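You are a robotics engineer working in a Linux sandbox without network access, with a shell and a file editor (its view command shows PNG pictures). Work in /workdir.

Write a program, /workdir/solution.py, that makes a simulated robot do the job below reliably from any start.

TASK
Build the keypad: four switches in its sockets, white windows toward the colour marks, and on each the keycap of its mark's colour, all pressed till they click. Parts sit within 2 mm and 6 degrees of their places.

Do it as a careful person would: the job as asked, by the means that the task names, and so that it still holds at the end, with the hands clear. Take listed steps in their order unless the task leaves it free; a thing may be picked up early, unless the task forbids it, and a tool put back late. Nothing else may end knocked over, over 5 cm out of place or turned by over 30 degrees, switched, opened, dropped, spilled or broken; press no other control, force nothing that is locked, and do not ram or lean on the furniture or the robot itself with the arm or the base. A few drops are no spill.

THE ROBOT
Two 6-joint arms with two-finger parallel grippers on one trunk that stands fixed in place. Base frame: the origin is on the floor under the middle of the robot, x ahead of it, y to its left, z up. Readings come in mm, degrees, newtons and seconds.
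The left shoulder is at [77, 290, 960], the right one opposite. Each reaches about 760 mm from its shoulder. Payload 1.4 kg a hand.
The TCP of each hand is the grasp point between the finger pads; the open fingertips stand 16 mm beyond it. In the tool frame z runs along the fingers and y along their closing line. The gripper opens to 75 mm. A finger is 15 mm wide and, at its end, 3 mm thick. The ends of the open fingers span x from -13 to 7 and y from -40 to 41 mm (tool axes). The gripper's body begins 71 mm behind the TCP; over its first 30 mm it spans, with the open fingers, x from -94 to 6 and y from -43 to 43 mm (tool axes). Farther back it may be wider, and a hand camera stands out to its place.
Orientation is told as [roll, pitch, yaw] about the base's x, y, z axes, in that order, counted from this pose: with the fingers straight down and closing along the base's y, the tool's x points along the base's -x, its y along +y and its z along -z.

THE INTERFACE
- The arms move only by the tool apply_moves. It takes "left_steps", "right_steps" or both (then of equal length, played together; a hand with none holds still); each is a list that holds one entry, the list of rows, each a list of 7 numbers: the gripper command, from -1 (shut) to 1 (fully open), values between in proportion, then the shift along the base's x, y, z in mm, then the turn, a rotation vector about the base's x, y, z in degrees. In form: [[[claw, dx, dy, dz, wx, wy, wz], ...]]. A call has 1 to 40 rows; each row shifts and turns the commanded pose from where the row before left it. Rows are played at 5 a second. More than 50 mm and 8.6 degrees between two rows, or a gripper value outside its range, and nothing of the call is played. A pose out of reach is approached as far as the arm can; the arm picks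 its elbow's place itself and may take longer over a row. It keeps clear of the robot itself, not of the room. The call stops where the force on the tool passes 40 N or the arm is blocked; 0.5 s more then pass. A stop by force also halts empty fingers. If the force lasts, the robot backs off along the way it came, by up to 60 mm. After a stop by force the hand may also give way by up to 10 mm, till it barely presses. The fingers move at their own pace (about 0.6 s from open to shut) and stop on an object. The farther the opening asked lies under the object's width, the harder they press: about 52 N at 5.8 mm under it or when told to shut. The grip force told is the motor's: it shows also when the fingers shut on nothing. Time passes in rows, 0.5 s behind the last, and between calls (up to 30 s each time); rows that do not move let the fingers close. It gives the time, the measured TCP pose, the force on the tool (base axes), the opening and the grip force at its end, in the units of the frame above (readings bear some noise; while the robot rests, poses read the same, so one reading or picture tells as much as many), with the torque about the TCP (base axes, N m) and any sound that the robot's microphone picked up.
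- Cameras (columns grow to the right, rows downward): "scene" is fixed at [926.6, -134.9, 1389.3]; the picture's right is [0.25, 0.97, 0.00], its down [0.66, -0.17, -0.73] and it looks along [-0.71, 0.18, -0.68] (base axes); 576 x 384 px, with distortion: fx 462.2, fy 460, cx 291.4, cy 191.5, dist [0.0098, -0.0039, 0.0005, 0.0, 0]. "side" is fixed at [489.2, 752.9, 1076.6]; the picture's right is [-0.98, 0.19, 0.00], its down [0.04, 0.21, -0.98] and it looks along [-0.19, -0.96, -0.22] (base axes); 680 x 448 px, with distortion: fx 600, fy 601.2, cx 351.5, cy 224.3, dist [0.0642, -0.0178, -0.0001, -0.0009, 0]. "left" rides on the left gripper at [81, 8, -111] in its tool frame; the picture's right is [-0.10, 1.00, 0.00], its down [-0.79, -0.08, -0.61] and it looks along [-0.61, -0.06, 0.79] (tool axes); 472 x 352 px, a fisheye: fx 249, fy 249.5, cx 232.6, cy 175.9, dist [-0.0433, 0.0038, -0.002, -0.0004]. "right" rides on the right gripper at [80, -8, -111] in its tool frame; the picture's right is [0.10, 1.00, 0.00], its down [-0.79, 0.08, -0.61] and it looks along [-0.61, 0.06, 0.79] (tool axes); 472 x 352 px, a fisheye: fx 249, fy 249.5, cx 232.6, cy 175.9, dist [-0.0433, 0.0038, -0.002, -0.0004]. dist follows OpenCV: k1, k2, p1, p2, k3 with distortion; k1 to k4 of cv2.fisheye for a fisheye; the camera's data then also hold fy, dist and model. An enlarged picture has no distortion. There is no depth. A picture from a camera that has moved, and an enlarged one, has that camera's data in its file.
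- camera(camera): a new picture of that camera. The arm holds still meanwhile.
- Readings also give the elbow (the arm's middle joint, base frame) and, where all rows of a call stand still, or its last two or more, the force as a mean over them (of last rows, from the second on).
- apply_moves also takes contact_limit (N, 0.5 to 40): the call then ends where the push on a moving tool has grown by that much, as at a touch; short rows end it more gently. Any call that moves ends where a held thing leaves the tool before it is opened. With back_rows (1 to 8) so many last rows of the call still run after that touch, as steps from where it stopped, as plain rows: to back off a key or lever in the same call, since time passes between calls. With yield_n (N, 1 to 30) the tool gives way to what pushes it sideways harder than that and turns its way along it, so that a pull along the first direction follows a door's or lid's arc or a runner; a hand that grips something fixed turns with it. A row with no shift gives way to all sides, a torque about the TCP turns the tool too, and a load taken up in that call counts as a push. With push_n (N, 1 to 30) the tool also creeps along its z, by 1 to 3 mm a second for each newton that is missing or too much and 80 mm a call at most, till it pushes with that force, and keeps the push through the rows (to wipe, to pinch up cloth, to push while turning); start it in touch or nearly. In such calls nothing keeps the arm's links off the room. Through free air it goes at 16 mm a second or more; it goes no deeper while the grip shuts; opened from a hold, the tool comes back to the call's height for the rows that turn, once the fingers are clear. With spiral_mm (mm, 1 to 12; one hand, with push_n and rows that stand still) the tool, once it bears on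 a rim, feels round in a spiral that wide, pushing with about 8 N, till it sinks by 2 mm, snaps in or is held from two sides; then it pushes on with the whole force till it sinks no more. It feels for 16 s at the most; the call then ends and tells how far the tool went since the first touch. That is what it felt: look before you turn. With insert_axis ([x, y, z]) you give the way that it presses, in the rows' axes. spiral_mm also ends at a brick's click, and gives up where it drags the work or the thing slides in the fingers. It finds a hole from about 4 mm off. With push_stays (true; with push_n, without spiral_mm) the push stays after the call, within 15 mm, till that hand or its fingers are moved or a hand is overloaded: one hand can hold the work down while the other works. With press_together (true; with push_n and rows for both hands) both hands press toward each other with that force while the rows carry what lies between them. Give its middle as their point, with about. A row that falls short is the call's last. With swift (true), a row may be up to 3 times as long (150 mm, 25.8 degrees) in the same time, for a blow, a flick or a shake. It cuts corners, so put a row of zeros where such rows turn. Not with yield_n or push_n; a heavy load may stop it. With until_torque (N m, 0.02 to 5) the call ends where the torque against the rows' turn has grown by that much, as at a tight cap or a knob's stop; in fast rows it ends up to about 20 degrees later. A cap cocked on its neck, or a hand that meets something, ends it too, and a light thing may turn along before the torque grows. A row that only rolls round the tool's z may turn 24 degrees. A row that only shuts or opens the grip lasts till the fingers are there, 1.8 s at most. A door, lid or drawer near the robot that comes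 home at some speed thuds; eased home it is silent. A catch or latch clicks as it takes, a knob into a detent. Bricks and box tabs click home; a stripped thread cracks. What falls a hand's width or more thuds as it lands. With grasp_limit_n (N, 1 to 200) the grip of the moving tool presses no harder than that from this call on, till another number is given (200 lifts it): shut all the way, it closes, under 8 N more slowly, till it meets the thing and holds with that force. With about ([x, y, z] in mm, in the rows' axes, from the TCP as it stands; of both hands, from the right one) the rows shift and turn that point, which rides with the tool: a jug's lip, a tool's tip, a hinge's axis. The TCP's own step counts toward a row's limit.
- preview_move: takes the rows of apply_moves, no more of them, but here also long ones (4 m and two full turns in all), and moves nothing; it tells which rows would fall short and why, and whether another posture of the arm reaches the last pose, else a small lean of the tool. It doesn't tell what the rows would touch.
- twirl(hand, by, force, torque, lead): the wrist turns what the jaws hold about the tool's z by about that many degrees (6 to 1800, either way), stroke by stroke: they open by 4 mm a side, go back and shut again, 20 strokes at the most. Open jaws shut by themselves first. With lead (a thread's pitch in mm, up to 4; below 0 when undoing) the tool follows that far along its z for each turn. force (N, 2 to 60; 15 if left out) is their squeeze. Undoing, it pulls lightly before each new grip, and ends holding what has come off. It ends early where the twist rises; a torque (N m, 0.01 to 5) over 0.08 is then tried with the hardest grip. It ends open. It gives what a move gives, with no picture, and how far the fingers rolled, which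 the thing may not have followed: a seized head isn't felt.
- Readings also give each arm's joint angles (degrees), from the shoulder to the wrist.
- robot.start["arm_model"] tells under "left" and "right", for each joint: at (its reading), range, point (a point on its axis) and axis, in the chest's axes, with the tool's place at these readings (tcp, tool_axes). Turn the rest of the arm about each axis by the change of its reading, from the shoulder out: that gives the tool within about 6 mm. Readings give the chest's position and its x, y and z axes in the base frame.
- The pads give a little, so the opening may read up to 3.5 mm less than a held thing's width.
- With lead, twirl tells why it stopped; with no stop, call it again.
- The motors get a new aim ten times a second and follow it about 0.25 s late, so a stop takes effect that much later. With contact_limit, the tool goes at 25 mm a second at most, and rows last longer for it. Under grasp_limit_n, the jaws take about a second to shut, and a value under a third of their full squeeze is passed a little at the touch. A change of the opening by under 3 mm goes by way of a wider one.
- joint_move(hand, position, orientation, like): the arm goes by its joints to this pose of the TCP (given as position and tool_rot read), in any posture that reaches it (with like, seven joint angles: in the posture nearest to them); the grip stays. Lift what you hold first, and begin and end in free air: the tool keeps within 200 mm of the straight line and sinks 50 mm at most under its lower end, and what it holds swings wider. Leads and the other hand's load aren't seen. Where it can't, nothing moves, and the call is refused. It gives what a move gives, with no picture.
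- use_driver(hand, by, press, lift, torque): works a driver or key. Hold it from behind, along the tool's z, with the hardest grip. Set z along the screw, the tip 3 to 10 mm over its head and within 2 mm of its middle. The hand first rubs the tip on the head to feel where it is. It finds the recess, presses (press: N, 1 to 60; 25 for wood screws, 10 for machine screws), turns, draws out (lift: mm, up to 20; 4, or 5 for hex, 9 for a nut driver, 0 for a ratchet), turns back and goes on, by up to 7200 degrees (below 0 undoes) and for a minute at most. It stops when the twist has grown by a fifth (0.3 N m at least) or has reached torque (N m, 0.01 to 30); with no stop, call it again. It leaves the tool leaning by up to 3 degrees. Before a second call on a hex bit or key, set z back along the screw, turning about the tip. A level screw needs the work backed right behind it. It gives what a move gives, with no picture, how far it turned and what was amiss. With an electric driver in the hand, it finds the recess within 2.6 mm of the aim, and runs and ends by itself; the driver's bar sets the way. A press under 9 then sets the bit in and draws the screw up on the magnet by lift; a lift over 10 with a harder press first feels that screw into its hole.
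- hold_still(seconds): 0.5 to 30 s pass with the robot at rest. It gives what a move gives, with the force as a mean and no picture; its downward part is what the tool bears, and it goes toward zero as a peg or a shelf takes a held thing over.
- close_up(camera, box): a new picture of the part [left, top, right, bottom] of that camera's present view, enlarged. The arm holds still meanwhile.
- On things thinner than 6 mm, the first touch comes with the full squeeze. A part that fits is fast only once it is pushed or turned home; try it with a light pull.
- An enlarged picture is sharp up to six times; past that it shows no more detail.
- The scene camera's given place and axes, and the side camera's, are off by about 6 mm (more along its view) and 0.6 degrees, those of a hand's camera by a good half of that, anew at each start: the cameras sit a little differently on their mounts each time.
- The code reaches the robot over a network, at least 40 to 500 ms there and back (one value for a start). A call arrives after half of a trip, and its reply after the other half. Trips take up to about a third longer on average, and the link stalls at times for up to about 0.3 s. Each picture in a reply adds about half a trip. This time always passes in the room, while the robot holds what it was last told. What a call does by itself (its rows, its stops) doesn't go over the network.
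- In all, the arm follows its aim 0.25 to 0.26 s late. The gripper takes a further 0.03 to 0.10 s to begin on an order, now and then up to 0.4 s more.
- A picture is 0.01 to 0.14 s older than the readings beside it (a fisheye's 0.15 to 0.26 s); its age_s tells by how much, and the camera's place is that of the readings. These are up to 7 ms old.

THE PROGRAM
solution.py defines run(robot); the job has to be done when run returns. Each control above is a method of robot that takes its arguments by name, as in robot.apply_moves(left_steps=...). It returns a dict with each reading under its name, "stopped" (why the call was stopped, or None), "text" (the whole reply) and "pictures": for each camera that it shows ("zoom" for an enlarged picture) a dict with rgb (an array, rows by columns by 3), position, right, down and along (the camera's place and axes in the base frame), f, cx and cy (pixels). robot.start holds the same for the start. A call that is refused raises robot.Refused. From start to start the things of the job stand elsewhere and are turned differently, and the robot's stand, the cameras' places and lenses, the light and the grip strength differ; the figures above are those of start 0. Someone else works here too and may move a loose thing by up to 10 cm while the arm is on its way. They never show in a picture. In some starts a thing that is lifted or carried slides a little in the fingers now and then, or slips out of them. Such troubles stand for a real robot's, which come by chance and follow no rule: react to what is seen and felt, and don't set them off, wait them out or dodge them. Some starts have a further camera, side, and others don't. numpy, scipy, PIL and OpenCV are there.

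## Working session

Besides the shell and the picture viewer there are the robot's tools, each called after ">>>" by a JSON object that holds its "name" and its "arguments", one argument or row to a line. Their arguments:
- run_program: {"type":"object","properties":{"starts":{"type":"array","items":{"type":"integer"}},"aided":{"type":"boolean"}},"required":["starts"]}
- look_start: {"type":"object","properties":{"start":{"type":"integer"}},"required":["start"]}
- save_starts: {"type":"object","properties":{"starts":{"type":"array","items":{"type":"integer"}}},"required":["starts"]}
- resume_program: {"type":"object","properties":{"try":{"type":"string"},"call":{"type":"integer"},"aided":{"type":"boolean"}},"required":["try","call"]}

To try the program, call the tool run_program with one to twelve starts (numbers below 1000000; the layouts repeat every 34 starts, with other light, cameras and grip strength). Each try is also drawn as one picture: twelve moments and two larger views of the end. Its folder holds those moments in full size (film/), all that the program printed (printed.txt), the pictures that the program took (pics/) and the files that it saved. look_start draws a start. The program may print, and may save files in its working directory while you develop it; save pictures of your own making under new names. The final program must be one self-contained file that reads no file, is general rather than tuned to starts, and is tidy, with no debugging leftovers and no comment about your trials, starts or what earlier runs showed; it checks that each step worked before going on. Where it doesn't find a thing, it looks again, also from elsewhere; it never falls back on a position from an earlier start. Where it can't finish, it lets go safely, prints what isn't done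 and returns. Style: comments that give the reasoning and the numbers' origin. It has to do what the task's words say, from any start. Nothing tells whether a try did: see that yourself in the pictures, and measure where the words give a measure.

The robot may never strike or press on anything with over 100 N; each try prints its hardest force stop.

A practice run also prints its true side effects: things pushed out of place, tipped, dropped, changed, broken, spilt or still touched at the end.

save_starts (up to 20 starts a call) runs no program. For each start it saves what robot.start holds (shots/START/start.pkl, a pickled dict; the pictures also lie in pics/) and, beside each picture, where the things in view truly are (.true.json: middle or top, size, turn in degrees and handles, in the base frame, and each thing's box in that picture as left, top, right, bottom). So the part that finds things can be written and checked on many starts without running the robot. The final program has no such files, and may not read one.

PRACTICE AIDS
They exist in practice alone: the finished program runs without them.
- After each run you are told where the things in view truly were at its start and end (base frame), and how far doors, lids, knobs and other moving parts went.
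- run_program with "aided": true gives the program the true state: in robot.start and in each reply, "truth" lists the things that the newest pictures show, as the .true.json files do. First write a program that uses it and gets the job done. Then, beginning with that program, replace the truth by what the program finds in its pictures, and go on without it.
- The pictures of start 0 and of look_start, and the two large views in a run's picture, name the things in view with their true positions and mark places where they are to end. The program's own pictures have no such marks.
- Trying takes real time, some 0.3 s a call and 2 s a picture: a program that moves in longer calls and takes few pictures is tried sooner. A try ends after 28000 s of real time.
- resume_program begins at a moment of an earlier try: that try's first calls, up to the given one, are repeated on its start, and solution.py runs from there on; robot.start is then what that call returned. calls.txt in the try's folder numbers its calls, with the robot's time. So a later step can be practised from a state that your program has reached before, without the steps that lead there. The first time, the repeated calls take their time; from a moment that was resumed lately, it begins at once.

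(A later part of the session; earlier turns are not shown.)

```bash
cd /workdir; ls; wc -l src/*.py; cat src/1_pose.py src/2_shapes.py
```

```text
dev
pics
runs
shots
solution.py
src
src_v1
start0
tab.py
tab2.py
v
   67 src/1_pose.py
  116 src/2_shapes.py
  241 src/3_picture.py
  296 src/4_arm.py
  182 src/5_bench.py
  115 src/6_plan.py
  563 src/7_job.py
 1580 total
"""Build the keypad: four switches into the sockets, then the four keycaps onto them.

The arms' readings are off by millimetres and degrees, more than a socket allows. So every
grasp and every insertion is steered by the camera on the hand: models of the fingers, the
part and the case are fitted to the edges in enlarged pictures, and the hand moves by the
difference. Units are millimetres, degrees and newtons; a pose is a 4 x 4 matrix.
"""
import re
from dataclasses import dataclass
from itertools import product

import cv2
import numpy as np
from numpy.linalg import inv, norm
from scipy.ndimage import gaussian_filter1d
from scipy.spatial import ConvexHull
from scipy.spatial.transform import Rotation


class Setback(Exception):
    """A step did not work; the message says what was seen or felt."""


# ------------------------------------------------------------------------------------ poses

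def shift(x=0.0, y=0.0, z=0.0):
    pose = np.eye(4)
    pose[:3, 3] = x, y, z
    return pose


def turn(x=0.0, y=0.0, z=0.0):
    """The pose that turns by a rotation vector."""
    pose = np.eye(4)
    pose[:3, :3] = cv2.Rodrigues(np.radians([x, y, z]))[0]
    return pose


def place(pose):
    return pose[..., :3, 3]


def apply(pose, points):
    """Carry rows of points through a pose, or through a whole stack of poses."""
    return np.asarray(points, float) @ pose[..., :3, :3].swapaxes(-1, -2) + pose[..., None, :3, 3]


def nudge(pose, step):
    """Shift a pose by step[:3] and turn it about its own origin by step[3:], in outer axes."""
    moved = turn(*step[3:]) @ pose
    moved[:3, 3] = place(pose) + step[:3]
    return moved


def gap(start, end):
    """The step with which nudge() takes one pose to the other."""
    rotation = Rotation.from_matrix(end[:3, :3] @ start[:3, :3].T)
    return np.r_[place(end) - place(start), np.degrees(rotation.as_rotvec())]


def heading(pose):
    return np.degrees(np.arctan2(pose[1, 0], pose[0, 0]))


def tilt(pose):
    return np.degrees(np.arccos(np.clip(pose[..., 2, 2], -1, 1)))


# ----------------------------------------------------------------------------------- shapes
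# Switches, caps and sockets are of the common MX kind. Sizes that this does not settle, and
# those of the fingers, were measured in enlarged pictures.

class Solid:
    """A convex piece of one colour."""

    def __init__(self, colour, *corners):
        self.colour = colour
        self.points = np.vstack(corners).astype(float)
        self.planes = np.unique(ConvexHull(self.points).equations.round(5), axis=0)


def ring(half_x, half_y, z, radius=0.0, x=0.0, y=0.0):
    """Points round a level rectangle with rounded corners."""
    angles = np.radians(np.add.outer([0, 90, 180, 270], [0, 30, 60, 90] if radius else [45]).ravel())
    corners = np.repeat([[1, 1], [-1, 1], [-1, -1], [1, -1]], len(angles) // 4, axis=0)
    flat = corners * [half_x - radius, half_y - radius] + radius * np.c_[np.cos(angles), np.sin(angles)]
    return np.c_[flat + [x, y], np.full(len(angles), z)]


def patch(colour, half_x, half_y, radius, x, y):
    return Solid(colour, ring(half_x, half_y, 0, radius, x, y), ring(half_x, half_y, 0.01, radius, x, y))


def placed(solids, pose):
    return [(solid, pose) for solid in solids]


HUES = ("yellow", "blue", "red", "green")

# The case's origin is the middle of its top; x runs along the row, y toward the marks.
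CASE_HEIGHT = 18.0
KEY_X = (np.arange(4) - 1.5) * 19.05
SOCKET_Y, MARK_Y = -6.68, 13.77


def case_shape(marks):
    solids = [Solid("case", ring(49.6, 23.6, 0, 4), ring(50, 24, -0.4, 4), ring(50, 24, -17, 4))]
    for x, colour in zip(KEY_X, marks):
        solids += [patch("socket", 7.04, 7.04, 0, x, SOCKET_Y), patch(colour, 7.04, 5.52, 2, x, MARK_Y)]
    return solids


# A switch's origin is under its flange, which ends on the case's top; its window faces +y.
SWITCH_SHAPE = [
    Solid("housing", ring(5.85, 5.85, -5, 0.5), ring(6.85, 6.85, -4, 0.8), ring(6.85, 6.85, 0, 0.8)),
    Solid("housing", ring(7.78, 7.78, 0, 0.8), ring(7.78, 7.78, 1.1, 0.8)),
    Solid("housing", ring(7.09, 7.09, 1, 1), ring(7.02, 7.02, 4.46, 1), ring(6.24, 6.24, 6.6, 1)),
    Solid("housing", ring(1.2, 1.2, -8.2, 1.2), ring(1.95, 1.95, -7.3, 1.95), ring(1.95, 1.95, -5, 1.95)),
    Solid("window", ring(4.1, 1.78, 6.68, y=5.4), ring(4.1, 0.1, 2.69, y=7.08)),
    Solid("stem", ring(3.55, 2.63, 6.6), ring(3.55, 2.63, 6.92)),
    Solid("stem", ring(2.05, 0.6, 6.92), ring(2.05, 0.6, 10.33)),
    Solid("stem", ring(0.6, 2.05, 6.92), ring(0.6, 2.05, 10.33)),
]


def cap_shape(colour):
    """A cap's origin is the middle of its lower rim."""
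    return [Solid(colour, ring(9, 9, 0, 1), ring(8.87, 8.87, 4.33, 1.25), ring(8.05, 8.05, 8.85, 1.5))]


# The hand's own frame has its origin between the fingertips and z up along the fingers, which
# close along y. The camera stands out toward -x, the fingers widen toward +x.
TOOL_IN_HAND = shift(z=16) @ turn(y=180)


def finger_shape(opening):
    """The lower 32 mm of both fingers, and above them a rough bound of what else they hide."""
    sections = [(0, -4.6, 5, 2.44, 0.3), (0.4, -5.6, 6.2, 3.09, 1), (1.6, -6, 7.8, 3.34, 1.24), (32, -6, 36, 8.74, 1.24)]
    blade = [(x, y, z) for z, front, back, thick, r in sections
             for x, y in ((back, 1.2), (back, thick), (front, 1.2), (front, thick - r),
                          (front + 0.3 * r, thick - 0.3 * r), (front + r, thick))]
    pad = [(x, y, z) for y in (0, 1.3) for x, z in ((-5.1, 0.4), (6, 0.4), (32.5, 32), (-5.1, 32))]
    root = [(x, y, z) for z, back, thick in ((28, 34, 9.4), (76, 94, 34)) for x in (-7, back) for y in (-1, thick)]
    return [Solid(colour, (np.array(points) + [0, opening / 2, 0]) * [1, side, 1])
            for side in (1, -1) for colour, points in (("finger", blade), ("finger", pad), ("hidden", root))]


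@dataclass(eq=False)
class Kind:
    """A sort of part. Heights are those of its origin, or counted from it."""
    name: str
    colours: tuple  # by which it is spotted
    solids: list
    width: float    # between the fingers
    tips: float     # how low the fingertips reach on it when it is upright
    waist: float    # the height at which the fingers are centred on it: a switch's flange, a cap's top
    middle: float   # where they take it when it is not
    seat: float     # height over the case's top when home
    rim: float      # the same when it has missed and stands on top
    rests: tuple    # turns about x and y at which it can lie on the table
    releases: tuple  # tilts at which it may be let go on the way to righting it
    sides: tuple    # headings at which it looks different

    def __post_init__(self):
        self.points = np.vstack([solid.points for solid in self.solids])

    def resting(self, x, y, z, rotation):
        """Its pose when it lies at (x, y), turned so, on a surface at height z."""
        return shift(x, y, z - apply(rotation, self.points)[:, 2].min()) @ rotation


SWITCH = Kind("switch", ("housing", "stem"), SWITCH_SHAPE, width=15.6, tips=-0.7, waist=1.1, middle=0.5, seat=0, rim=5,
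              rests=((0, 0), (16, 16), (0, 35), (0, 78), (0, 103), (0, 142), (0, 180)),
              releases=(0, 35, 78, 103, 142), sides=(0, 90, 180, 270))
CAPS = {hue: Kind(hue + " keycap", (hue,), cap_shape(hue), width=18, tips=1.6, waist=8.85, middle=5, seat=6.5, rim=10.3,
                  rests=((0, 0), (0, 97), (0, 180)), releases=(0, 40, 105, 180), sides=(0,)) for hue in HUES}


@dataclass(eq=False)
class Part:
    kind: Kind
    pose: np.ndarray
```

```bash
cd /workdir; cat src/3_picture.py
```

```text
# --------------------------------------------------------------------------------- pictures
# Colours are given as multiples of the table's RGB in the same picture, which takes out the
# exposure and the colour cast.
COLOURS = {
    "table": (1, 1, 1), "case": (0.82, 0.95, 1), "socket": (0.15, 0.28, 0.19), "housing": (0.2, 0.2, 0.21),
    "window": (1.07, 1.27, 1.33), "stem": (0.78, 0.41, 0.12), "finger": (0.34, 0.38, 0.4),
    "yellow": (1.13, 1.08, 0.23), "blue": (0.26, 0.56, 1.08), "red": (0.91, 0.31, 0.29), "green": (0.27, 0.82, 0.47),
}
STRONG = HUES + ("stem",)
# log(R/G) and log(B/G) of the pink top, as a first guess. It is on the warm side of the usual 0.24 and
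# -0.15, so that under any cast the table lies nearer to it than the grey case and walls do.
TABLE_TINT = np.array([0.31, -0.17])


def colour_features(rgb):
    """Brightness and two tints, each in units of its spread over a shaded surface."""
    logs = np.log(np.asarray(rgb, np.float32) + 0.08)
    red, green, blue = np.moveaxis(logs, -1, 0)
    return np.stack([logs.mean(-1) / 0.35, (red - green) / 0.17, (blue - green) / 0.2], -1)


def mismatch(features, colour):
    """0 for that very colour, over 1 for another. A strong colour is known in the hand's shadow too."""
    shades = ((1, 0), (0.5, 0.7), (0.25, 1.5)) if colour in STRONG else ((1, 0),)
    return np.log1p(np.min([((features - colour_features(np.multiply(light, COLOURS[colour]))) ** 2).sum(-1) + odds
                            for light, odds in shades], axis=0) / 3)


def grain(features):
    """The run of the edges in a picture: cosine and sine of twice their angle, fading where they are faint."""
    dx, dy = (cv2.Sobel(features, -1, *order) / 8 for order in ((1, 0), (0, 1)))
    xx, yy, xy = ((a * b).sum(-1, keepdims=True) for a, b in ((dx, dx), (dy, dy), (dx, dy)))
    return np.dstack([xx - yy, 2 * xy]) / (xx + yy + 0.1)


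def edge_filter(inside, outside):
    """RGB weights that step by 1 across the edge between two colours, how plain that edge is, and
    the strong inside colour's brightness if the step is to be taken relative to that (else 0)."""
    a, b = np.array(COLOURS[inside]), np.array(COLOURS[outside])
    by_hue = inside in STRONG and outside not in STRONG
    weights = a - b
    if by_hue or (inside, outside) == ("case", "table"):
        weights = a - b * (a @ b) / (b @ b)  # blind to shadows on the ground beside the thing
    strength = weights @ (a - b)
    return np.r_[weights / strength, min(1, 2 * np.sqrt(strength)), by_hue * a.mean()]


@dataclass
class Fit:
    pose: np.ndarray
    share: float        # of the visible outline, the part that lies on an edge of the picture
    spread: np.ndarray  # covariance of the pose, as a step for nudge()


class Picture:
    """An enlarged picture, which has no distortion, taken from a known pose."""

    def __init__(self, data, pose, fingers, tint):
        self.pose, self.fingers = pose, fingers
        self.to_camera = inv(pose)
        self.focal, self.centre = data["f"], np.array([data["cx"], data["cy"]])
        rgb = cv2.GaussianBlur(data["rgb"].astype(np.float32), (0, 0), 0.7)
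        self.size = np.array(rgb.shape[1::-1])
        samples = cv2.blur(rgb, (6, 6))[::6, ::6].reshape(-1, 3) + 1
        samples = samples[samples[:, 1] > 0.4 * np.percentile(samples[:, 1], 90)]
        tints = np.log(samples[:, [0, 2]] / samples[:, [1]])
        for _ in range(3):  # the grey case lies 0.18 from the table's tint, so under half of that parts them
            distance = norm(tints - tint, axis=1)
            on_table = distance <= max(0.08, np.percentile(distance, 2))
            tint = np.median(tints[on_table], axis=0)
        self.tint = tint
        self.image = rgb / (np.median(samples[on_table, 1]) * np.exp([tint[0], 0, tint[1]])).astype(np.float32)

    def project(self, points):
        local = apply(self.to_camera, points)
        return local[..., :2] / np.maximum(local[..., 2:], 1) * self.focal + self.centre

    def shows(self, pixels, border=6):
        return ((pixels > border) & (pixels < self.size - 1 - border)).all(-1)

    def sample(self, pixels):
        return cv2.remap(self.image, pixels.astype(np.float32), None, cv2.INTER_LINEAR, borderMode=cv2.BORDER_REPLICATE)

    def cast(self, scene, pixels):
        """For each pixel, the index of the nearest (solid, pose) of the scene there, or -1."""
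        rays = np.c_[(pixels - self.centre) / self.focal, np.ones(len(pixels))]
        nearest, which = np.full(len(rays), np.inf), np.full(len(rays), -1)
        for index, (solid, pose) in enumerate(scene):
            corners = self.project(apply(pose, solid.points))
            near = np.flatnonzero(((pixels >= corners.min(0)) & (pixels <= corners.max(0))).all(1))
            if len(near):
                local = self.to_camera @ pose
                normals = solid.planes[:, :3] @ local[:3, :3].T
                slope = rays[near] @ normals.T
                depth = (normals @ place(local) - solid.planes[:, 3]) / np.where(slope == 0, 1e-9, slope)
                enter, leave = np.where(slope < 0, depth, 0).max(1), np.where(slope >= 0, depth, np.inf).min(1)
                hit = (enter < leave) & (enter < nearest[near])
                nearest[near[hit]], which[near[hit]] = enter[hit], index
        return which

    def labels(self, scene, pixels):
        """The colour that the scene should show at each pixel."""
        names = np.array([solid.colour for solid, _ in scene] + ["table"])
        return names[self.cast(scene, pixels.reshape(-1, 2))].reshape(pixels.shape[:-1])

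    def outline(self, solids, pose, others):
        """Points 3 px apart where a solid should meet another colour, their normals, and the filters."""
        scene = placed(solids, pose) + self.fingers + list(others)
        points, normals, owners = [], [], []
        for index, solid in enumerate(solids):
            corners = apply(pose, solid.points)
            pixels = self.project(corners)
            first = cv2.convexHull(pixels.astype(np.float32), returnPoints=False)[:, 0]
            second = np.roll(first, -1)
            sides = pixels[second] - pixels[first]
            lengths = norm(sides, axis=1) + 1e-9
            ends = np.r_[0, np.cumsum(lengths)]
            along = np.arange(1.5, min(ends[-1], 4000), 3)
            side = np.searchsorted(ends, along) - 1
            part = ((along - ends[side]) / lengths[side])[:, None]
            on_side = corners[first[side]] * (1 - part) + corners[second[side]] * part
            # Blur rounds sharp corners off, so the 2 px next to them are left out.
            sharp = (np.roll(sides, 1, 0) * sides).sum(1) < 0.6 * lengths * np.roll(lengths, 1)
            keep = ~(sharp[side] & (along - ends[side] < 2) | np.roll(sharp, -1)[side] & (ends[side + 1] - along < 2))
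            if solid.colour == "socket":  # the far rim has the pale inner wall under it and shows no clean edge
                outward = np.cross(corners[second[side]] - corners[first[side]], pose[:3, 2])
                outward *= np.sign((outward * (on_side - corners.mean(0))).sum(1, keepdims=True))
                sight = place(self.pose) - on_side
                keep &= (outward * sight).sum(1) > -0.03 * norm(outward, axis=1) * sight[:, 2]
            points.append(on_side[keep])
            normals.append((sides[side, ::-1] * [1, -1] / lengths[side, None])[keep])
            owners.append(np.full(keep.sum(), index))
        points, normals, owners = map(np.concatenate, (points, normals, owners))
        pixels = self.project(points)
        probes = pixels + normals * np.array([-0.3, -2.5, 0.7, 3])[:, None, None]
        hits = self.cast(scene, probes.reshape(-1, 2)).reshape(4, -1)
        inside, deep, outside, far = np.array([solid.colour for solid, _ in scene] + ["table"])[hits]
        clean = ((hits[0] == owners) & (deep == inside) & (outside != inside) & (far == outside)
                 & (inside != "hidden") & (outside != "hidden") & self.shows(pixels))
        pairs = list(zip(inside[clean], outside[clean]))
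        filters = {pair: edge_filter(*pair) for pair in set(pairs)}
        return points[clean], normals[clean], np.array([filters[pair] for pair in pairs])

    def edges(self, pixels, normals, filters, reach):
        """How far along each normal the picture's edge lies, and a weight from 0 to 1."""
        offsets = np.arange(-reach - 3, reach + 3.01, 0.5)
        lines = pixels[:, None] + normals[:, None] * offsets[:, None]
        sideways = (normals[:, ::-1] * [1, -1])[:, None]
        profiles = sum(self.sample(lines + k * sideways) for k in (-1, 0, 1)) / 3
        levels, usual = (profiles * filters[:, None, :3]).sum(-1), filters[:, 4:]
        # The crease between a lit face and a shaded one steps in level too, but not in purity.
        purity = levels * np.where(usual > 0, (usual + 0.05) / (profiles.mean(-1) + 0.05), 1)
        level, purity, rgb, features = (-2 * gaussian_filter1d(values, 1.6, axis=1, order=1)[:, 5:-5]
                                        for values in (levels, purity, profiles, colour_features(profiles)))
        # Glare can give a face any colour, so an edge of any kind counts too. A full step of the right kind gives 0.28.
        plain = np.maximum(purity, 0) + 0.12 * np.tanh(norm(features, axis=-1) / 0.35) ** 2 * np.where(purity < -0.04, 0.6, 1)
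        offsets, rows = offsets[5:-5], np.arange(len(pixels))
        best = (plain * np.exp(-0.5 * (offsets / reach) ** 2))[:, 1:-1].argmax(1) + 1
        steps = np.where(purity[rows, best, None] > 0.06, level, norm(rgb, axis=-1))
        for _ in range(3):  # climb to the steepest place, from which the measures above stray a little
            climb = (steps[rows, best + 1] > steps[rows, best]) * 1 - (steps[rows, best - 1] > steps[rows, best])
            best = np.clip(best + climb, 1, len(offsets) - 2)
        before, peak, after = (steps[rows, best + k] for k in (-1, 0, 1))
        between = np.clip(0.5 * (before - after) / np.minimum(before - 2 * peak + after, -1e-6), -1, 1)
        weights = np.clip(plain[rows, best] / 0.2, 0, 1) ** 2 * (peak >= np.maximum(before, after))
        return offsets[best] + 0.5 * between, weights

    def fit(self, solids, expected, slack, others=(), start=None, axes=None, reaches=(8, 6, 4, 3, 2, 2)):
        """Lay the solids' outline on the picture's edges.

        slack is how far the pose may plausibly lie from the expected one: three shifts and
        three turns, along the axes of the pose `axes` or else the base's.
        """
        frame = np.kron(np.eye(2), np.eye(3) if axes is None else axes[:3, :3])
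        stiffness = frame @ np.diag(1 / np.square(slack)) @ frame.T
        pose = expected if start is None else start
        for reach in reaches:
            points, normals, filters = self.outline(solids, pose, others)
            if len(points) < 20:
                return Fit(pose, 0, inv(stiffness))
            offsets, weights = self.edges(self.project(points), normals, filters, reach)
            local = apply(self.to_camera, points)
            per_mm = np.c_[normals, -(normals * local[:, :2]).sum(1) / local[:, 2]] * self.focal / local[:, 2:]
            per_mm = per_mm @ self.to_camera[:3, :3]
            slopes = np.c_[per_mm, np.radians(np.cross(points - place(pose), per_mm))]
            step, strain = np.zeros(6), stiffness @ gap(expected, pose)
            for _ in range(5):  # least squares that ever less heed the points which disagree
                misses = offsets - slopes @ step
                heed = weights * filters[:, 3] / (1 + (4 * misses / reach) ** 2) / (reach / 2) ** 2
                information = slopes.T * heed @ slopes + stiffness
                step = np.linalg.solve(information, slopes.T @ (heed * offsets) - strain)
            pose = nudge(pose, step)
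        on_edge = (abs(offsets - slopes @ step) < 1.2) & (weights > 0.08)
        return Fit(pose, np.average(on_edge, weights=filters[:, 3]), inv(information))

    def slide(self, solids, poses, reach, others=()):
        """Slide each pose across the view, by up to reach, to where its colours suit the picture best.

        Returns (score, pose) pairs, the best first. The score is what a pixel of the thing gains
        on average over being taken for background: about 1 for the thing, under 0 for bare table.
        """
        per_mm = self.focal / apply(self.to_camera, [place(poses[0])])[0, 2]
        cell = int(np.clip(per_mm / 2, 2, 5))  # pixels are pooled to about half a millimetre
        columns, rows = self.size // cell

        def grid(low, high):
            return (np.stack(np.meshgrid(*map(np.arange, low, high)), -1) + 0.5) * cell - 0.5

        pooled = cv2.resize(self.image[:rows * cell, :columns * cell], (columns, rows), interpolation=cv2.INTER_AREA)
        features = colour_features(pooled)
        behind = self.labels(self.fingers + list(others), grid((0, 0), (columns, rows)))
        free = ~np.isin(behind, ("finger", "hidden"))
        background = np.minimum(mismatch(features, "table"), 1.2)
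        for colour in set(np.unique(behind[free])) - {"table"}:
            background = np.where(behind == colour, np.minimum(background, mismatch(features, colour)), background)
        colours = sorted({solid.colour for solid in solids} - {"hidden"})
        gains = [(background - mismatch(features, colour)) * free for colour in colours]
        clear = cv2.erode(free.astype(np.uint8), np.ones((5, 5)))
        # A part has about a third as many cells along its edges as within them; both are to count alike.
        gains += [3 * cv2.GaussianBlur(layer * clear, (0, 0), 0.7) for layer in np.moveaxis(grain(features), -1, 0)]
        cells = int(reach * per_mm / cell)
        border = cells + 60
        gains = [np.pad(gain, border).astype(np.float32) for gain in gains]
        palette = colour_features([COLOURS.get(solid.colour, COLOURS["finger"]) for solid in solids] + [COLOURS["table"]])
        names = np.array([solid.colour for solid in solids] + ["table"])
        found, area = [], 1
        for pose in poses:
            pixels = self.project(apply(pose, np.vstack([solid.points for solid in solids]))) // cell
            low, high = np.clip([pixels.min(0) - 2, pixels.max(0) + 2], -60, [columns + 59, rows + 59]).astype(int)
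            centres = grid(low, high + 1)
            which = self.cast(placed(solids, pose), centres.reshape(-1, 2)).reshape(centres.shape[:2])
            layers = [names[which] == colour for colour in colours] + list(np.moveaxis(grain(palette[which]), -1, 0))
            (left, top), (right, bottom) = low + border - cells, high + border + cells + 1
            scores = sum(cv2.matchTemplate(gain[top:bottom, left:right], layer.astype(np.float32), cv2.TM_CCORR)
                         for gain, layer in zip(gains, layers))
            _, score, _, corner = cv2.minMaxLoc(scores)
            across = self.pose[:3, :2] @ (np.array(corner) - cells) * cell / per_mm
            found.append((score, shift(*across) @ pose))
            area += np.sum(layers[:-2]) / len(poses)
        return sorted([(score / area, pose) for score, pose in found], key=lambda pair: -pair[0])
```

```bash
cd /workdir; cat src/4_arm.py src/5_bench.py
```

```text
# ------------------------------------------------------------------------------------- arms

class Kinematics:
    """One arm's six joints, from robot.start["arm_model"]."""

    # From the same model: where the wrist's two last axes cross in the hand's frame, the links
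    # from the base axis outward, and the elbow's reading when the arm is straight.
    WRIST = np.array([44.2, 0, 182.2])
    SHOULDER_OUT, UPPER_ARM, FOREARM, WRIST_LINK, STRAIGHT = 20, 263.9, 252.2, 74, 13.74

    def __init__(self, start, name):
        model, chest = start["arm_model"][name], np.array(start["chest position"])
        moving = [0, 1, 3, 4, 5, 6]  # the third reading belongs to no joint
        self.side = 1 if name == "left" else -1
        self.rest, self.limits = np.array(model["at"])[moving], np.array(model["range"])[moving]
        self.points, self.axes = np.array(model["point"])[moving] + chest, np.array(model["axis"])[moving]
        self.foot = np.r_[self.points[0, :2], self.points[1, 2]]
        tool = shift(*(model["tcp"] + chest))
        tool[:3, :3] = Rotation.from_matrix(np.transpose(model["tool_axes"])).as_matrix()
        self.rest_pose = tool @ inv(TOOL_IN_HAND)

    def chain(self, angles):
        """The joints' axes, points on them, and the hand's pose at these joint angles."""
        pose, axes, points = np.eye(4), [], []
        for axis, point, angle in zip(self.axes, self.points, angles - self.rest):
            axes.append(pose[:3, :3] @ axis)
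            points.append(apply(pose, [point])[0])
            pose = pose @ shift(*point) @ turn(*axis * angle) @ shift(*-point)
        return np.array(axes), np.array(points), pose @ self.rest_pose

    def angles(self, poses):
        """Joint angles, elbow up, for a pose or a stack of poses; the arm is straight for those too far."""
        x, y, z = np.moveaxis(poses[..., :3, :3] @ self.WRIST + place(poses) - self.foot, -1, 0)
        azimuth = np.arctan2(y, x)
        cos, sin = np.cos(azimuth)[..., None], np.sin(azimuth)[..., None]
        out = cos * poses[..., 0, :3] + sin * poses[..., 1, :3]
        across = cos * poses[..., 1, :3] - sin * poses[..., 0, :3]
        up = poses[..., 2, :3]
        lean, sway = np.arctan2(-out[..., 2], up[..., 2]), np.arcsin(np.clip(-across[..., 2], -1, 1))
        roll = np.arctan2(np.cos(sway) * across[..., 0] + np.sin(sway) * (np.cos(lean) * up[..., 0] - np.sin(lean) * out[..., 0]),
                          np.cos(lean) * out[..., 0] + np.sin(lean) * up[..., 0])
        radius = np.hypot(x, y) - self.SHOULDER_OUT - self.WRIST_LINK * np.sin(lean)
        height = z + self.WRIST_LINK * np.cos(lean)
        a, b, span = self.UPPER_ARM, self.FOREARM, np.hypot(radius, height)
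        bend = np.arccos(np.clip((span ** 2 - a * a - b * b) / (2 * a * b), -1, 1))
        shoulder = np.degrees(np.arctan2(radius, height) - np.arctan2(b * np.sin(bend), a + b * np.cos(bend)))
        elbow = np.degrees(bend) + self.STRAIGHT
        return np.stack([-self.side * np.degrees(azimuth), shoulder, elbow, 180 - np.degrees(lean) - shoulder - elbow,
                         90 + self.side * np.degrees(sway), self.side * np.degrees(roll)], -1)

    def margin(self, poses, offsets=0):
        """Degrees left to the nearest joint limit, where the joints read too low by these offsets.

        A straight elbow counts as a limit, with 3 mm of reach to the degree: so far the wrist
        moves when the hand is turned by a degree about its fingertips.
        """
        angles = self.angles(poses)
        reach = (self.UPPER_ARM + self.FOREARM) * (1 - np.cos(np.radians(angles[..., 2] - self.STRAIGHT) / 2))
        room = np.minimum(angles - offsets - self.limits[:, 0], self.limits[:, 1] - angles + offsets).min(-1)
        return np.minimum(room, reach / 3)

    def error_slopes(self, pose):
        """How the hand's true pose (a step for nudge) changes with each term of Calibration."""
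        axes, points, _ = self.chain(self.angles(pose))
        # Rough masses (kg) with their places, each borne by the joints up to the given one.
        masses = [(1.2, points[1:3].mean(0), 1), (0.9, points[2:4].mean(0), 2), (0.4, points[4], 3),
                  (0.9, apply(pose, [[35, 0, 116]])[0], 5)]
        torques = np.array([sum(axes[j] @ np.cross(at - points[j], [0, 0, -9.81e-3 * kg])
                                for kg, at, last in masses if j <= last) for j in range(6)])

        def about(axes, points):
            return np.c_[np.radians(np.cross(axes, place(pose) - points)), axes]

        joints = about(axes, points)
        return np.vstack([joints, (joints * torques[:, None])[1:5], about(np.eye(3)[:2], points[0]),
                          np.eye(3, 6), np.kron(np.eye(2), pose[:3, :3].T)]).T


class Calibration:
    """A Kalman filter for how far the hands truly lie from their readings, fed by views of the case.

    Each arm has 21 terms: 6 joint offsets, 4 joints' sag (degrees per N m), its base's tilt (2) and
    shift (3), and a shift and turn of the hand (6). The last 4 terms are the case's x, y, z and heading.
    Means and spreads were fitted to views of the case from many postures.
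    """

    MEAN = [0] * 6 + [0.01, 0.14, 0.38, 0.65] + [0, -0.66, 0, 0, -2.5] + [0] * 6
    SPREAD = [0.7, 0.7, 0.7, 2, 1.2, 2.5] + [0.08, 0.12, 0.25, 0.3] + [0.6, 0.6, 5, 2.5, 2] + [0.5] * 3 + [0.35] * 3
    NOISE = [0.8, 0.8, 0.6, 0.25, 0.25, 0.2]  # what these terms leave unexplained in one view
    TERMS = {"left": slice(0, 21), "right": slice(21, 42)}
    FIRST_HEIGHT = 750  # a work bench's usual height; the first views of the case put it right

    def __init__(self):
        self.state = np.r_[self.MEAN, self.MEAN, 0, 0, self.FIRST_HEIGHT + CASE_HEIGHT, 0]
        self.spread = np.diag(np.r_[self.SPREAD, self.SPREAD, 500, 500, 15, 180] ** 2)

    @property
    def table(self):
        return self.state[-2] - CASE_HEIGHT

    def error(self, arm, reading):
        return arm.joints.error_slopes(reading) @ self.state[self.TERMS[arm.name]]

    def loosen_case(self, millimetres):
        """The case may have slid or turned on the table."""
        self.spread[[-4, -3, -1], [-4, -3, -1]] += millimetres ** 2

    def learn(self, arm, seen):
        """Take in a Fit of the case, made with the hand's pose as believed so far."""
        case = shift(*self.state[-4:-1]) @ turn(z=self.state[-1])
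        surprise = gap(case, seen.pose)
        surprise[3:] = *gap(turn(z=heading(seen.pose)), seen.pose)[3:5], (heading(seen.pose) - self.state[-1] + 180) % 360 - 180
        hand = arm.joints.error_slopes(arm.reading)
        lever = np.radians(np.cross(hand[3:].T, place(seen.pose) - place(arm.pose))).T
        slopes = np.zeros((6, len(self.state)))
        slopes[:, self.TERMS[arm.name]] = -np.vstack([hand[:3] + lever, hand[3:]])
        slopes[[0, 1, 2, 5], [-4, -3, -2, -1]] = 1
        # Till the camera's place on the hand has been measured, a view is about five times as far off.
        noise = np.diag(np.square(self.NOISE)) * (1 if arm.mount_share else 25) + seen.spread
        if surprise @ inv(slopes @ self.spread @ slopes.T + noise) @ surprise > 30:  # far beyond chance for 6 numbers
            self.loosen_case(100)
        gain = self.spread @ slopes.T @ inv(slopes @ self.spread @ slopes.T + noise)
        self.state += gain @ surprise
        self.spread -= gain @ slopes @ self.spread


class Arm:
    """Moves one hand and takes its pictures. `reading` is the hand's pose as read, `pose` as believed."""

    # The hand's lowest corners at any pitch: fingertips, gripper body and camera.
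    CORNERS = np.array([(x, side * y, z) for x, y, z in ((-5, 9, 0), (6, 9, 0), (94, 43, 87), (-100, 25, 116))
                        for side in (1, -1)])
    CRUISE = 50  # over the table: clears the finished keypad (34 mm) with a switch hanging from the fingers
    GRIP = 40    # newtons: firm against slipping, since the pads bear on little more than a switch's flange
    # By preview_move, the beam that bears the arms bars the hand's corners below this z from about this x on.
    BEAM_X, BEAM_Z = 180, 880

    def __init__(self, robot, name, calibration, sounds):
        self.robot, self.name, self.calibration, self.sounds = robot, name, calibration, sounds
        self.joints = Kinematics(robot.start, name)
        self.lens = robot.start["pictures"][name]
        self.tint = TABLE_TINT
        self.claw = 1.0
        self.mishaps = []      # poses at which something went wrong, each with a cost for going there again
        self.mount_share = 0   # how well the fingertips were made out when the mount was measured
        self.take(robot.start)
        camera = shift(*self.lens["position"])
        camera[:3, :3] = Rotation.from_matrix(np.transpose([self.lens[key] for key in ("right", "down", "along")])).as_matrix()
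        self.mount = inv(self.reading) @ camera

    def listen(self, reply):
        """A latch snaps as it takes, and pops as it lets go."""
        self.sounds += re.findall("snap|pop", str(reply.get("heard")))
        return reply

    def take(self, reply):
        self.reply = self.listen(reply)
        self.opening = reply[self.name + "_opening"]
        self.force = np.array(reply[self.name + "_ft_force"])
        self.reading = shift(*reply[self.name + "_position"])
        self.reading[:3, :3] = Rotation.from_euler("xyz", reply[self.name + "_tool_rot"], degrees=True).as_matrix()
        self.reading = self.reading @ shift(z=-16)

    @property
    def pose(self):
        return nudge(self.reading, self.calibration.error(self, self.reading))

    def reading_for(self, pose):
        reading = pose
        for _ in range(3):
            reading = nudge(pose, -self.calibration.error(self, reading))
        return reading

    def play(self, readings, stride=30, rest=1, **options):
        """Run through poses, given as readings and counted from the present one."""
        rows, tool = [], self.reading @ TOOL_IN_HAND
        for reading in readings:
            step = gap(tool, reading @ TOOL_IN_HAND)
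            count = int(np.ceil(max(norm(step[:3]) / stride, norm(step[3:]) / 8, 1)))
            rows += [[self.claw, *map(float, step / count)]] * count
            tool = reading @ TOOL_IN_HAND
        rows += [[self.claw, 0, 0, 0, 0, 0, 0]] * rest
        for first in range(0, len(rows), 40):
            self.take(self.robot.apply_moves(**{self.name + "_steps": [rows[first:first + 40]]}, **options))
            if self.reply["stopped"]:
                raise Setback(f"the {self.name} arm stopped: {self.reply['stopped']}")

    def set_opening(self, millimetres):
        self.claw = min(1.0, millimetres / 37.5 - 1)
        self.play([], rest=3 if millimetres else 6, grasp_limit_n=self.GRIP)

    def grip(self):
        """Shut softly at first, so that the pads centre the part and don't strike it."""
        self.claw = -1.0
        self.play([], grasp_limit_n=6)
        self.set_opening(0)

    def holds(self, kind):
        return kind.width - 4 < self.opening < kind.width + 1  # the pads give by up to 3.5 mm

    def stroke(self, pose, stride=3):
        """A short, slow, straight move, and time to come to rest for a picture.

        The joints stick and slip: a stroke ends about 0.5 mm off by chance, and trimming
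        that by tiny steps makes it worse. So corrections are only made along with a stroke.
        """
        goal = self.reading_for(pose)
        self.play([goal], stride, rest=3)
        if "out of reach" in self.reply["text"] and norm(place(goal) - place(self.reading)) > 4:
            self.mishaps.append((pose, 10))
            raise Setback(f"the {self.name} arm does not reach where it was sent")

    def rise(self, millimetres, stride=6, rest=1):
        """Shift the aim straight up or down. In touch, each mm of it presses with about 1 N."""
        self.play([shift(z=millimetres) @ self.reading], stride, rest)

    def travel(self, pose):
        """Go up, across and down. The hand turns as its joints do, so the wrist never winds the wrong way."""
        floor = self.calibration.table + self.CRUISE
        ends = np.array([self.reading_for(shift(z=max(0, floor - self.lowest(end))) @ end) for end in (self.pose, pose)])
        first, last = self.joints.angles(ends)
        path = []
        for angles in np.linspace(first, last, int(abs(last - first).max() / 6) + 3)[1:-1]:
            while self.lowest(self.joints.chain(angles)[2]) < self.lowest(ends).min() - 2:
                angles += [0, -0.3, 0, 0.3 * (angles[3] < 85), 0, 0]  # raise the shoulder, keep the hand's lean
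            path.append(self.joints.chain(angles)[2])
        # A straight line stays over the table, where a part that slips out can be had again. But it
        # must not stretch the arm: near a straight elbow, friction reads as a force that stops the move.
        straight = np.array(path)
        place(straight)[:] = np.linspace(*place(ends), len(path) + 2)[1:-1]
        if (self.joints.margin(straight).min() > min(4, self.joints.margin(ends).min() - 0.5)
                and self.lowest(straight).min() > self.lowest(ends).min() - 5):
            path = list(straight)
        self.play([ends[0], *path, ends[1]], stride=20)
        self.stroke(pose, stride=6)

    def park(self):
        self.travel(shift(290, 320 * self.joints.side, self.calibration.table + 210))

    def lowest(self, poses):
        return apply(poses, self.CORNERS)[..., 2].min(-1)

    def margin(self, poses):
        return self.joints.margin(poses, self.calibration.state[Calibration.TERMS[self.name]][:6])

    def strain(self, poses):
        """A cost that grows near the joints' limits, and is infinite past them or at the robot's own stand."""
        x, _, z = np.moveaxis(apply(poses, self.CORNERS[4:]), -1, 0)
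        margin, room = self.margin(poses), (x - self.BEAM_X + np.clip(z - self.BEAM_Z, 0, 15)).min(-1)
        costs = np.maximum(0, 12 - margin) / 4 + np.maximum(0, 25 - room) / 5
        for pose, cost in self.mishaps:  # what has failed before is rather tried another way
            alike = (poses[:, :3, :3] * pose[:3, :3]).sum((1, 2)) > 1 + 2 * np.cos(np.radians(13))
            costs += cost * (alike & (norm(place(poses)[:, :2] - place(pose)[:2], axis=1) < 15))
        return np.where((margin > 3) & (room > 0), costs, np.inf)

    def viewpoint(self, target, distance, swing=0):
        """The easiest pose with the target in full view, from about that far and from that far round; or None."""
        bearing = np.degrees(np.arctan2(*(target - self.joints.foot)[1::-1]))
        choices = np.array(list(product(range(-90, 91, 15), range(-5, 41, 5), (1, 1.15, 1.3, 1.6, 2))))
        sight = np.array([0.34, 0, -0.94])  # 20 degrees off the fingers' line; they hide what lies past 32
        poses = np.array([shift(*target) @ turn(z=bearing + yaw) @ turn(y=-pitch)
                          @ shift(*-place(self.mount) - sight * distance * far) for yaw, pitch, far in choices])
        yaw, pitch, far = choices.T
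        costs = self.strain(poses) + ((yaw - swing) / 30) ** 2 + ((pitch - 5) / 20) ** 2 + 6 * (far - 1)
        costs[self.lowest(poses) < self.calibration.table + self.CRUISE - 5] = np.inf
        return poses[costs.argmin()] if np.isfinite(costs.min()) else None

    def look(self, points):
        """An enlarged picture that takes in these points, as far as the camera sees them."""
        lens, pose = self.lens, self.pose
        local = apply(inv(pose @ self.mount), points)
        matrix = np.array([[lens["f"], 0, lens["cx"]], [0, lens["fy"], lens["cy"]], [0, 0, 1]])
        rays = local[None, :, :2] / np.maximum(local[:, 2:], 1)
        pixels = cv2.fisheye.distortPoints(rays, matrix, np.array(lens["dist"], float))[0]
        size = np.array(lens["rgb"].shape[1::-1])
        low, high = np.clip(pixels.min(0), 0, size), np.clip(pixels.max(0), 0, size)
        half = np.clip((high - low).max() / 2, size[0] / 12, size[1] / 2)  # past six times nothing is gained
        middle = np.clip((low + high) / 2, half, size - half)
        box = [int(round(edge)) for edge in (*(middle - half), *(middle + half))]
        data = self.listen(self.robot.close_up(camera=self.name, box=box))["pictures"]["zoom"]
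        return Picture(data, pose @ self.mount, placed(finger_shape(self.opening), pose), self.tint)

    def find_fingertips(self):
        """Measure where the camera truly sits on the hand, by the open fingertips before the table."""
        fingers, pose = finger_shape(self.opening), self.pose
        half = self.opening / 2 + 11
        picture = self.look(apply(pose, [[-6, -half, -6], [-6, half, -6], [-6, 0, 22]]))
        picture.fingers = []
        sight = place(pose) - place(picture.pose)  # the mount is least sure along this line
        starts = picture.slide(fingers, [shift(*sight * share) @ pose for share in np.linspace(-0.06, 0.06, 7)], 7)
        seen = max((picture.fit(fingers, pose, [5, 5, 5, 0.3, 0.3, 0.3], start=start) for _, start in starts[:4]),
                   key=lambda fit: fit.share)
        if seen.share > max(0.7, self.mount_share):
            self.mount, self.mount_share = inv(seen.pose) @ picture.pose, seen.share


# ------------------------------------------------------------------------------------ bench

SURE, LIKELY = 1.3, 0.88  # merits, see Bench.identify


def disc(radius, hole=-1):
    """A kernel that averages over a disc or a ring; radii in cells."""
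    distance = np.hypot(*np.mgrid[-int(radius):int(radius) + 1, -int(radius):int(radius) + 1])
    kernel = ((distance <= radius) & (distance > hole)).astype(np.float32)
    return kernel / kernel.sum()


class Bench:
    """What is known to lie on the table, and a map of where it is bare."""

    CORNER, CELL, CELLS = np.array([140, -340]), 2, (320, 400)  # the map spans all that the arms reach

    def __init__(self, calibration):
        self.calibration = calibration
        self.case, self.marks, self.case_solids = None, None, []
        self.seated = []  # parts that are home, with poses in the case's frame
        self.loose = []
        self.decoys = []  # places that looked like a part from afar, but not from close by
        self.footholds = []  # places where something has lain: the table is convex, so it spans them
        self.grid = self.CORNER + self.CELL * np.moveaxis(np.indices(self.CELLS), 0, -1)
        self.bare, self.clutter, self.fresh = np.zeros((3, *self.CELLS), bool)

    def cells(self, points):
        index = np.round((points[..., :2] - self.CORNER) / self.CELL).astype(int)
        return tuple(np.moveaxis(np.clip(index, 0, np.array(self.CELLS) - 1), -1, 0))

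    def on_case(self, points, margin=0):
        local = (points[..., :2] - place(self.case)[:2]) @ self.case[:2, :2]
        return (abs(local) < np.array([50, 24]) + margin).all(-1)

    def parts(self, without=None):
        """All known parts, seated or loose, with poses in the base frame."""
        return ([Part(part.kind, self.case @ part.pose) for part in self.seated]
                + [part for part in self.loose if part is not without])

    def taken(self, kind, spot, without=None):
        """Whether a part of this kind is known there already. A seated one must never pass for a loose one."""
        return any(part.kind is kind and norm(place(part.pose)[:2] - spot) < 12 for part in self.parts(without))

    def keypad(self, without=None):
        """The case with all that is home in it, as solids in the case's frame."""
        return self.case_solids + [Solid(solid.colour, apply(part.pose, solid.points))
                                   for part in self.seated if part is not without for solid in part.kind.solids]

    def scene(self, without=None):
        things = [] if self.case is None else placed(self.keypad(without), self.case)
        return things + [pair for part in self.loose if part is not without for pair in placed(part.kind.solids, part.pose)]

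    def from_above(self, picture, height):
        """The picture laid out on the map at a height over the table: pixels, colours, and what is in view."""
        points = np.dstack([self.grid, np.full(self.CELLS, self.calibration.table + height)])
        pixels = picture.project(points)
        sight = place(picture.pose) - points
        visible = picture.shows(pixels, 1) & (sight[..., 2] > 0.35 * norm(sight, axis=-1))  # not too grazing
        visible[visible] = picture.cast(picture.fingers, pixels[visible]) < 0
        visible = cv2.erode(visible.astype(np.uint8), np.ones((3, 3))) > 0
        return pixels, colour_features(picture.sample(np.clip(pixels, -9, 2000))), visible

    @staticmethod
    def classify(features, visible):
        names = np.array([name for name in COLOURS if name not in ("socket", "finger")])
        misfits = np.array([mismatch(features, name) for name in names])
        return np.where(visible & (misfits.min(0) < 1.3), names[misfits.argmin(0)], "")

    def chart(self, picture):
        """Note where the picture shows bare table, and where things that are not part of the job."""
        pixels, features, visible = self.from_above(picture, 0)
        bare = visible & (norm(features[..., 1:], axis=-1) < 0.75) & (features[..., 0] > -2.6)  # its tint, even in shadow
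        bare = cv2.morphologyEx(bare.astype(np.uint8), cv2.MORPH_CLOSE, np.ones((3, 3))) > 0  # specks are no obstacles
        known = np.zeros(self.CELLS, np.uint8)
        known[visible] = picture.cast(self.scene(), pixels[visible]) >= 0
        known = cv2.dilate(known, np.ones((5, 5))) > 0
        # Things hide the table behind them, so one look round's views add up; but they replace older ones.
        self.bare = self.bare & (self.fresh | ~visible) | bare
        self.fresh |= visible
        self.clutter = (self.clutter | visible & ~known) & ~self.bare
        return bare, visible

    def heights(self, without):
        """A map of how high things stand. Other things' heights aren't known; 14 mm is a middling guess."""
        heights = 14.0 * self.clutter
        heights[self.on_case(self.grid, 1)] = CASE_HEIGHT
        for part in self.parts(without):
            near = norm(self.grid - place(part.pose)[:2], axis=-1) < 0.65 * part.kind.width
            top = apply(part.pose, part.kind.points)[:, 2].max() - self.calibration.table
            heights[near] = np.maximum(heights[near], top)
        return heights

    def free_spots(self, part):
        """Up to 20 places between the part and the case where it can be put down."""
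        free = self.bare | (norm(self.grid - place(part.pose)[:2], axis=-1) < 24) & ~self.clutter
        room = cv2.distanceTransform((free & (self.heights(part) == 0)).astype(np.uint8), cv2.DIST_L2, 3) * self.CELL
        hull = cv2.convexHull(np.array(self.footholds, np.float32))
        spots = np.array([spot for spot in self.grid[::10, ::10].reshape(-1, 2) if room[self.cells(spot)] > 20
                          and cv2.pointPolygonTest(hull, spot.astype(float).tolist(), False) >= 0]).reshape(-1, 2)
        detour = norm(spots - place(part.pose)[:2], axis=1) + norm(spots - place(self.case)[:2], axis=1)
        return spots[np.argsort(detour - 8 * np.minimum(room[self.cells(spots)], 36))[:20]]

    def spot_case(self, picture):
        """The likeliest pose of the case: a row of marks, one of each hue, parted by grey, with the sockets beside."""
        _, features, visible = self.from_above(picture, CASE_HEIGHT)
        labels = self.classify(features, visible)
        hues, grey, filled = ([cv2.blur(np.isin(labels, colours).astype(np.float32), (3, 3)) for colours in group]
                              for group in (HUES, [("case", "window", "table")], [("housing", "stem", *HUES)]))

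        def row(shares, xs, y, rotation):
            return np.array([np.roll(shares, -np.round(rotation[:2, :2] @ [x, y] / self.CELL).astype(int), (0, 1)) for x in xs])

        best, pose = 0.15, None
        for angle in range(0, 360, 6):
            rotation = turn(z=angle)
            scores = (np.min([row(hue, KEY_X, MARK_Y, rotation).max(0) for hue in hues], axis=0)
                      * row(filled[0], KEY_X, SOCKET_Y, rotation).mean(0)
                      * row(grey[0], (-41, -19, 0, 19, 41), MARK_Y, rotation).mean(0))
            if scores.max() > best:
                best = scores.max()
                pose = shift(*self.grid.reshape(-1, 2)[scores.argmax()], self.calibration.table + CASE_HEIGHT) @ rotation
        return pose

    def spot_parts(self, picture, kind):
        """Places where the picture shows a blot of a part's colour and size, the likeliest first."""
        pixels, features, visible = self.from_above(picture, 7)
        # Whatever is dark and wider than a part is brightened, or the arm's shadow would swallow a switch.
        shade = cv2.morphologyEx(features[..., 0], cv2.MORPH_CLOSE, (disc(14 / self.CELL) > 0).astype(np.uint8))
        features[..., 0] -= np.minimum(shade, 0)
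        blots = np.isin(self.classify(features, visible), kind.colours)
        if blots.any():
            keypad = picture.labels(placed(self.keypad(), self.case), pixels[blots])
            blots[blots] = ~np.isin(keypad, kind.colours + ("socket",) * (kind is SWITCH))
        blots = blots.astype(np.float32)
        scores = cv2.filter2D(blots, -1, disc(8 / self.CELL)) - 2 * cv2.filter2D(blots, -1, disc(21 / self.CELL, 16 / self.CELL))
        places = []
        while scores.max() > 0.35 and len(places) < 10:
            spot = self.grid.reshape(-1, 2)[scores.argmax()]
            scores[norm(self.grid - spot, axis=-1) < 16] = 0
            # What lies on top of the case is met sooner along the same line of sight.
            sight = place(picture.pose) - [*spot, self.calibration.table + 7]
            nearer = spot + sight[:2] * CASE_HEIGHT / sight[2]
            places.append(nearer if self.on_case(nearer) else spot)
        return places

    def overflow(self, picture, kind, pose, others):
        """The share of a band 3 mm outside a part's outline that has its colour, as round a larger thing's corner."""
        points, normals, _ = picture.outline(kind.solids, pose, others)
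        pixels = picture.project(points) + 3 * normals * picture.focal / norm(place(pose) - place(picture.pose))
        free = picture.shows(pixels, 1) & (picture.cast(placed(kind.solids, pose) + picture.fingers + others, pixels) < 0)
        labels = self.classify(colour_features(picture.sample(pixels[None])[0]), free)
        return np.isin(labels, kind.colours).sum() / max(free.sum(), 1)

    def identify(self, picture, kind, spot, reach, without=None):
        """The best pose for a part of this kind near the spot, upright or not, and its merit.

        The merit counts outline and colours. A part in good light gets over SURE, one in the hand's
        shadow over LIKELY; dark clutter seen from afar can lie between the two.
        """
        floor = self.calibration.table + CASE_HEIGHT * self.on_case(spot)
        leaning = ((0, 20), (0, 40)) if self.on_case(spot) else ()  # against a switch, or into a socket
        others = self.scene(without)
        best, pose = 0, None
        for tipped, rests in ((False, kind.rests[:1]), (True, kind.rests[1:] + leaning)):
            rotations = [turn(z=yaw) @ turn(x, y) @ turn(z=side) for x, y in rests for side in kind.sides
                         for yaw in range(0, 360 if y % 180 else 90, 15)]
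            guesses = picture.slide(kind.solids, [kind.resting(*spot, floor, rotation) for rotation in rotations], reach, others)
            for _, guess in guesses[:10 if tipped else 4]:
                lean = 4 if tipped else 1
                seen = picture.fit(kind.solids, guess, [5, 5, 4, lean, lean, 8], others)
                if seen.share < 0.58:
                    continue
                # There are many more ways to lie tipped, so one of them fits by chance more easily.
                merit = (seen.share + 0.5 * picture.slide(kind.solids, [seen.pose], 0, others)[0][0]
                         - self.overflow(picture, kind, seen.pose, others) - 0.12 * tipped)
                if merit > best:
                    best, pose = merit, seen.pose
            if best > 1.45 and kind is SWITCH:  # plainly upright; a cap's outline is much the same on its back
                break
        return pose, best
```

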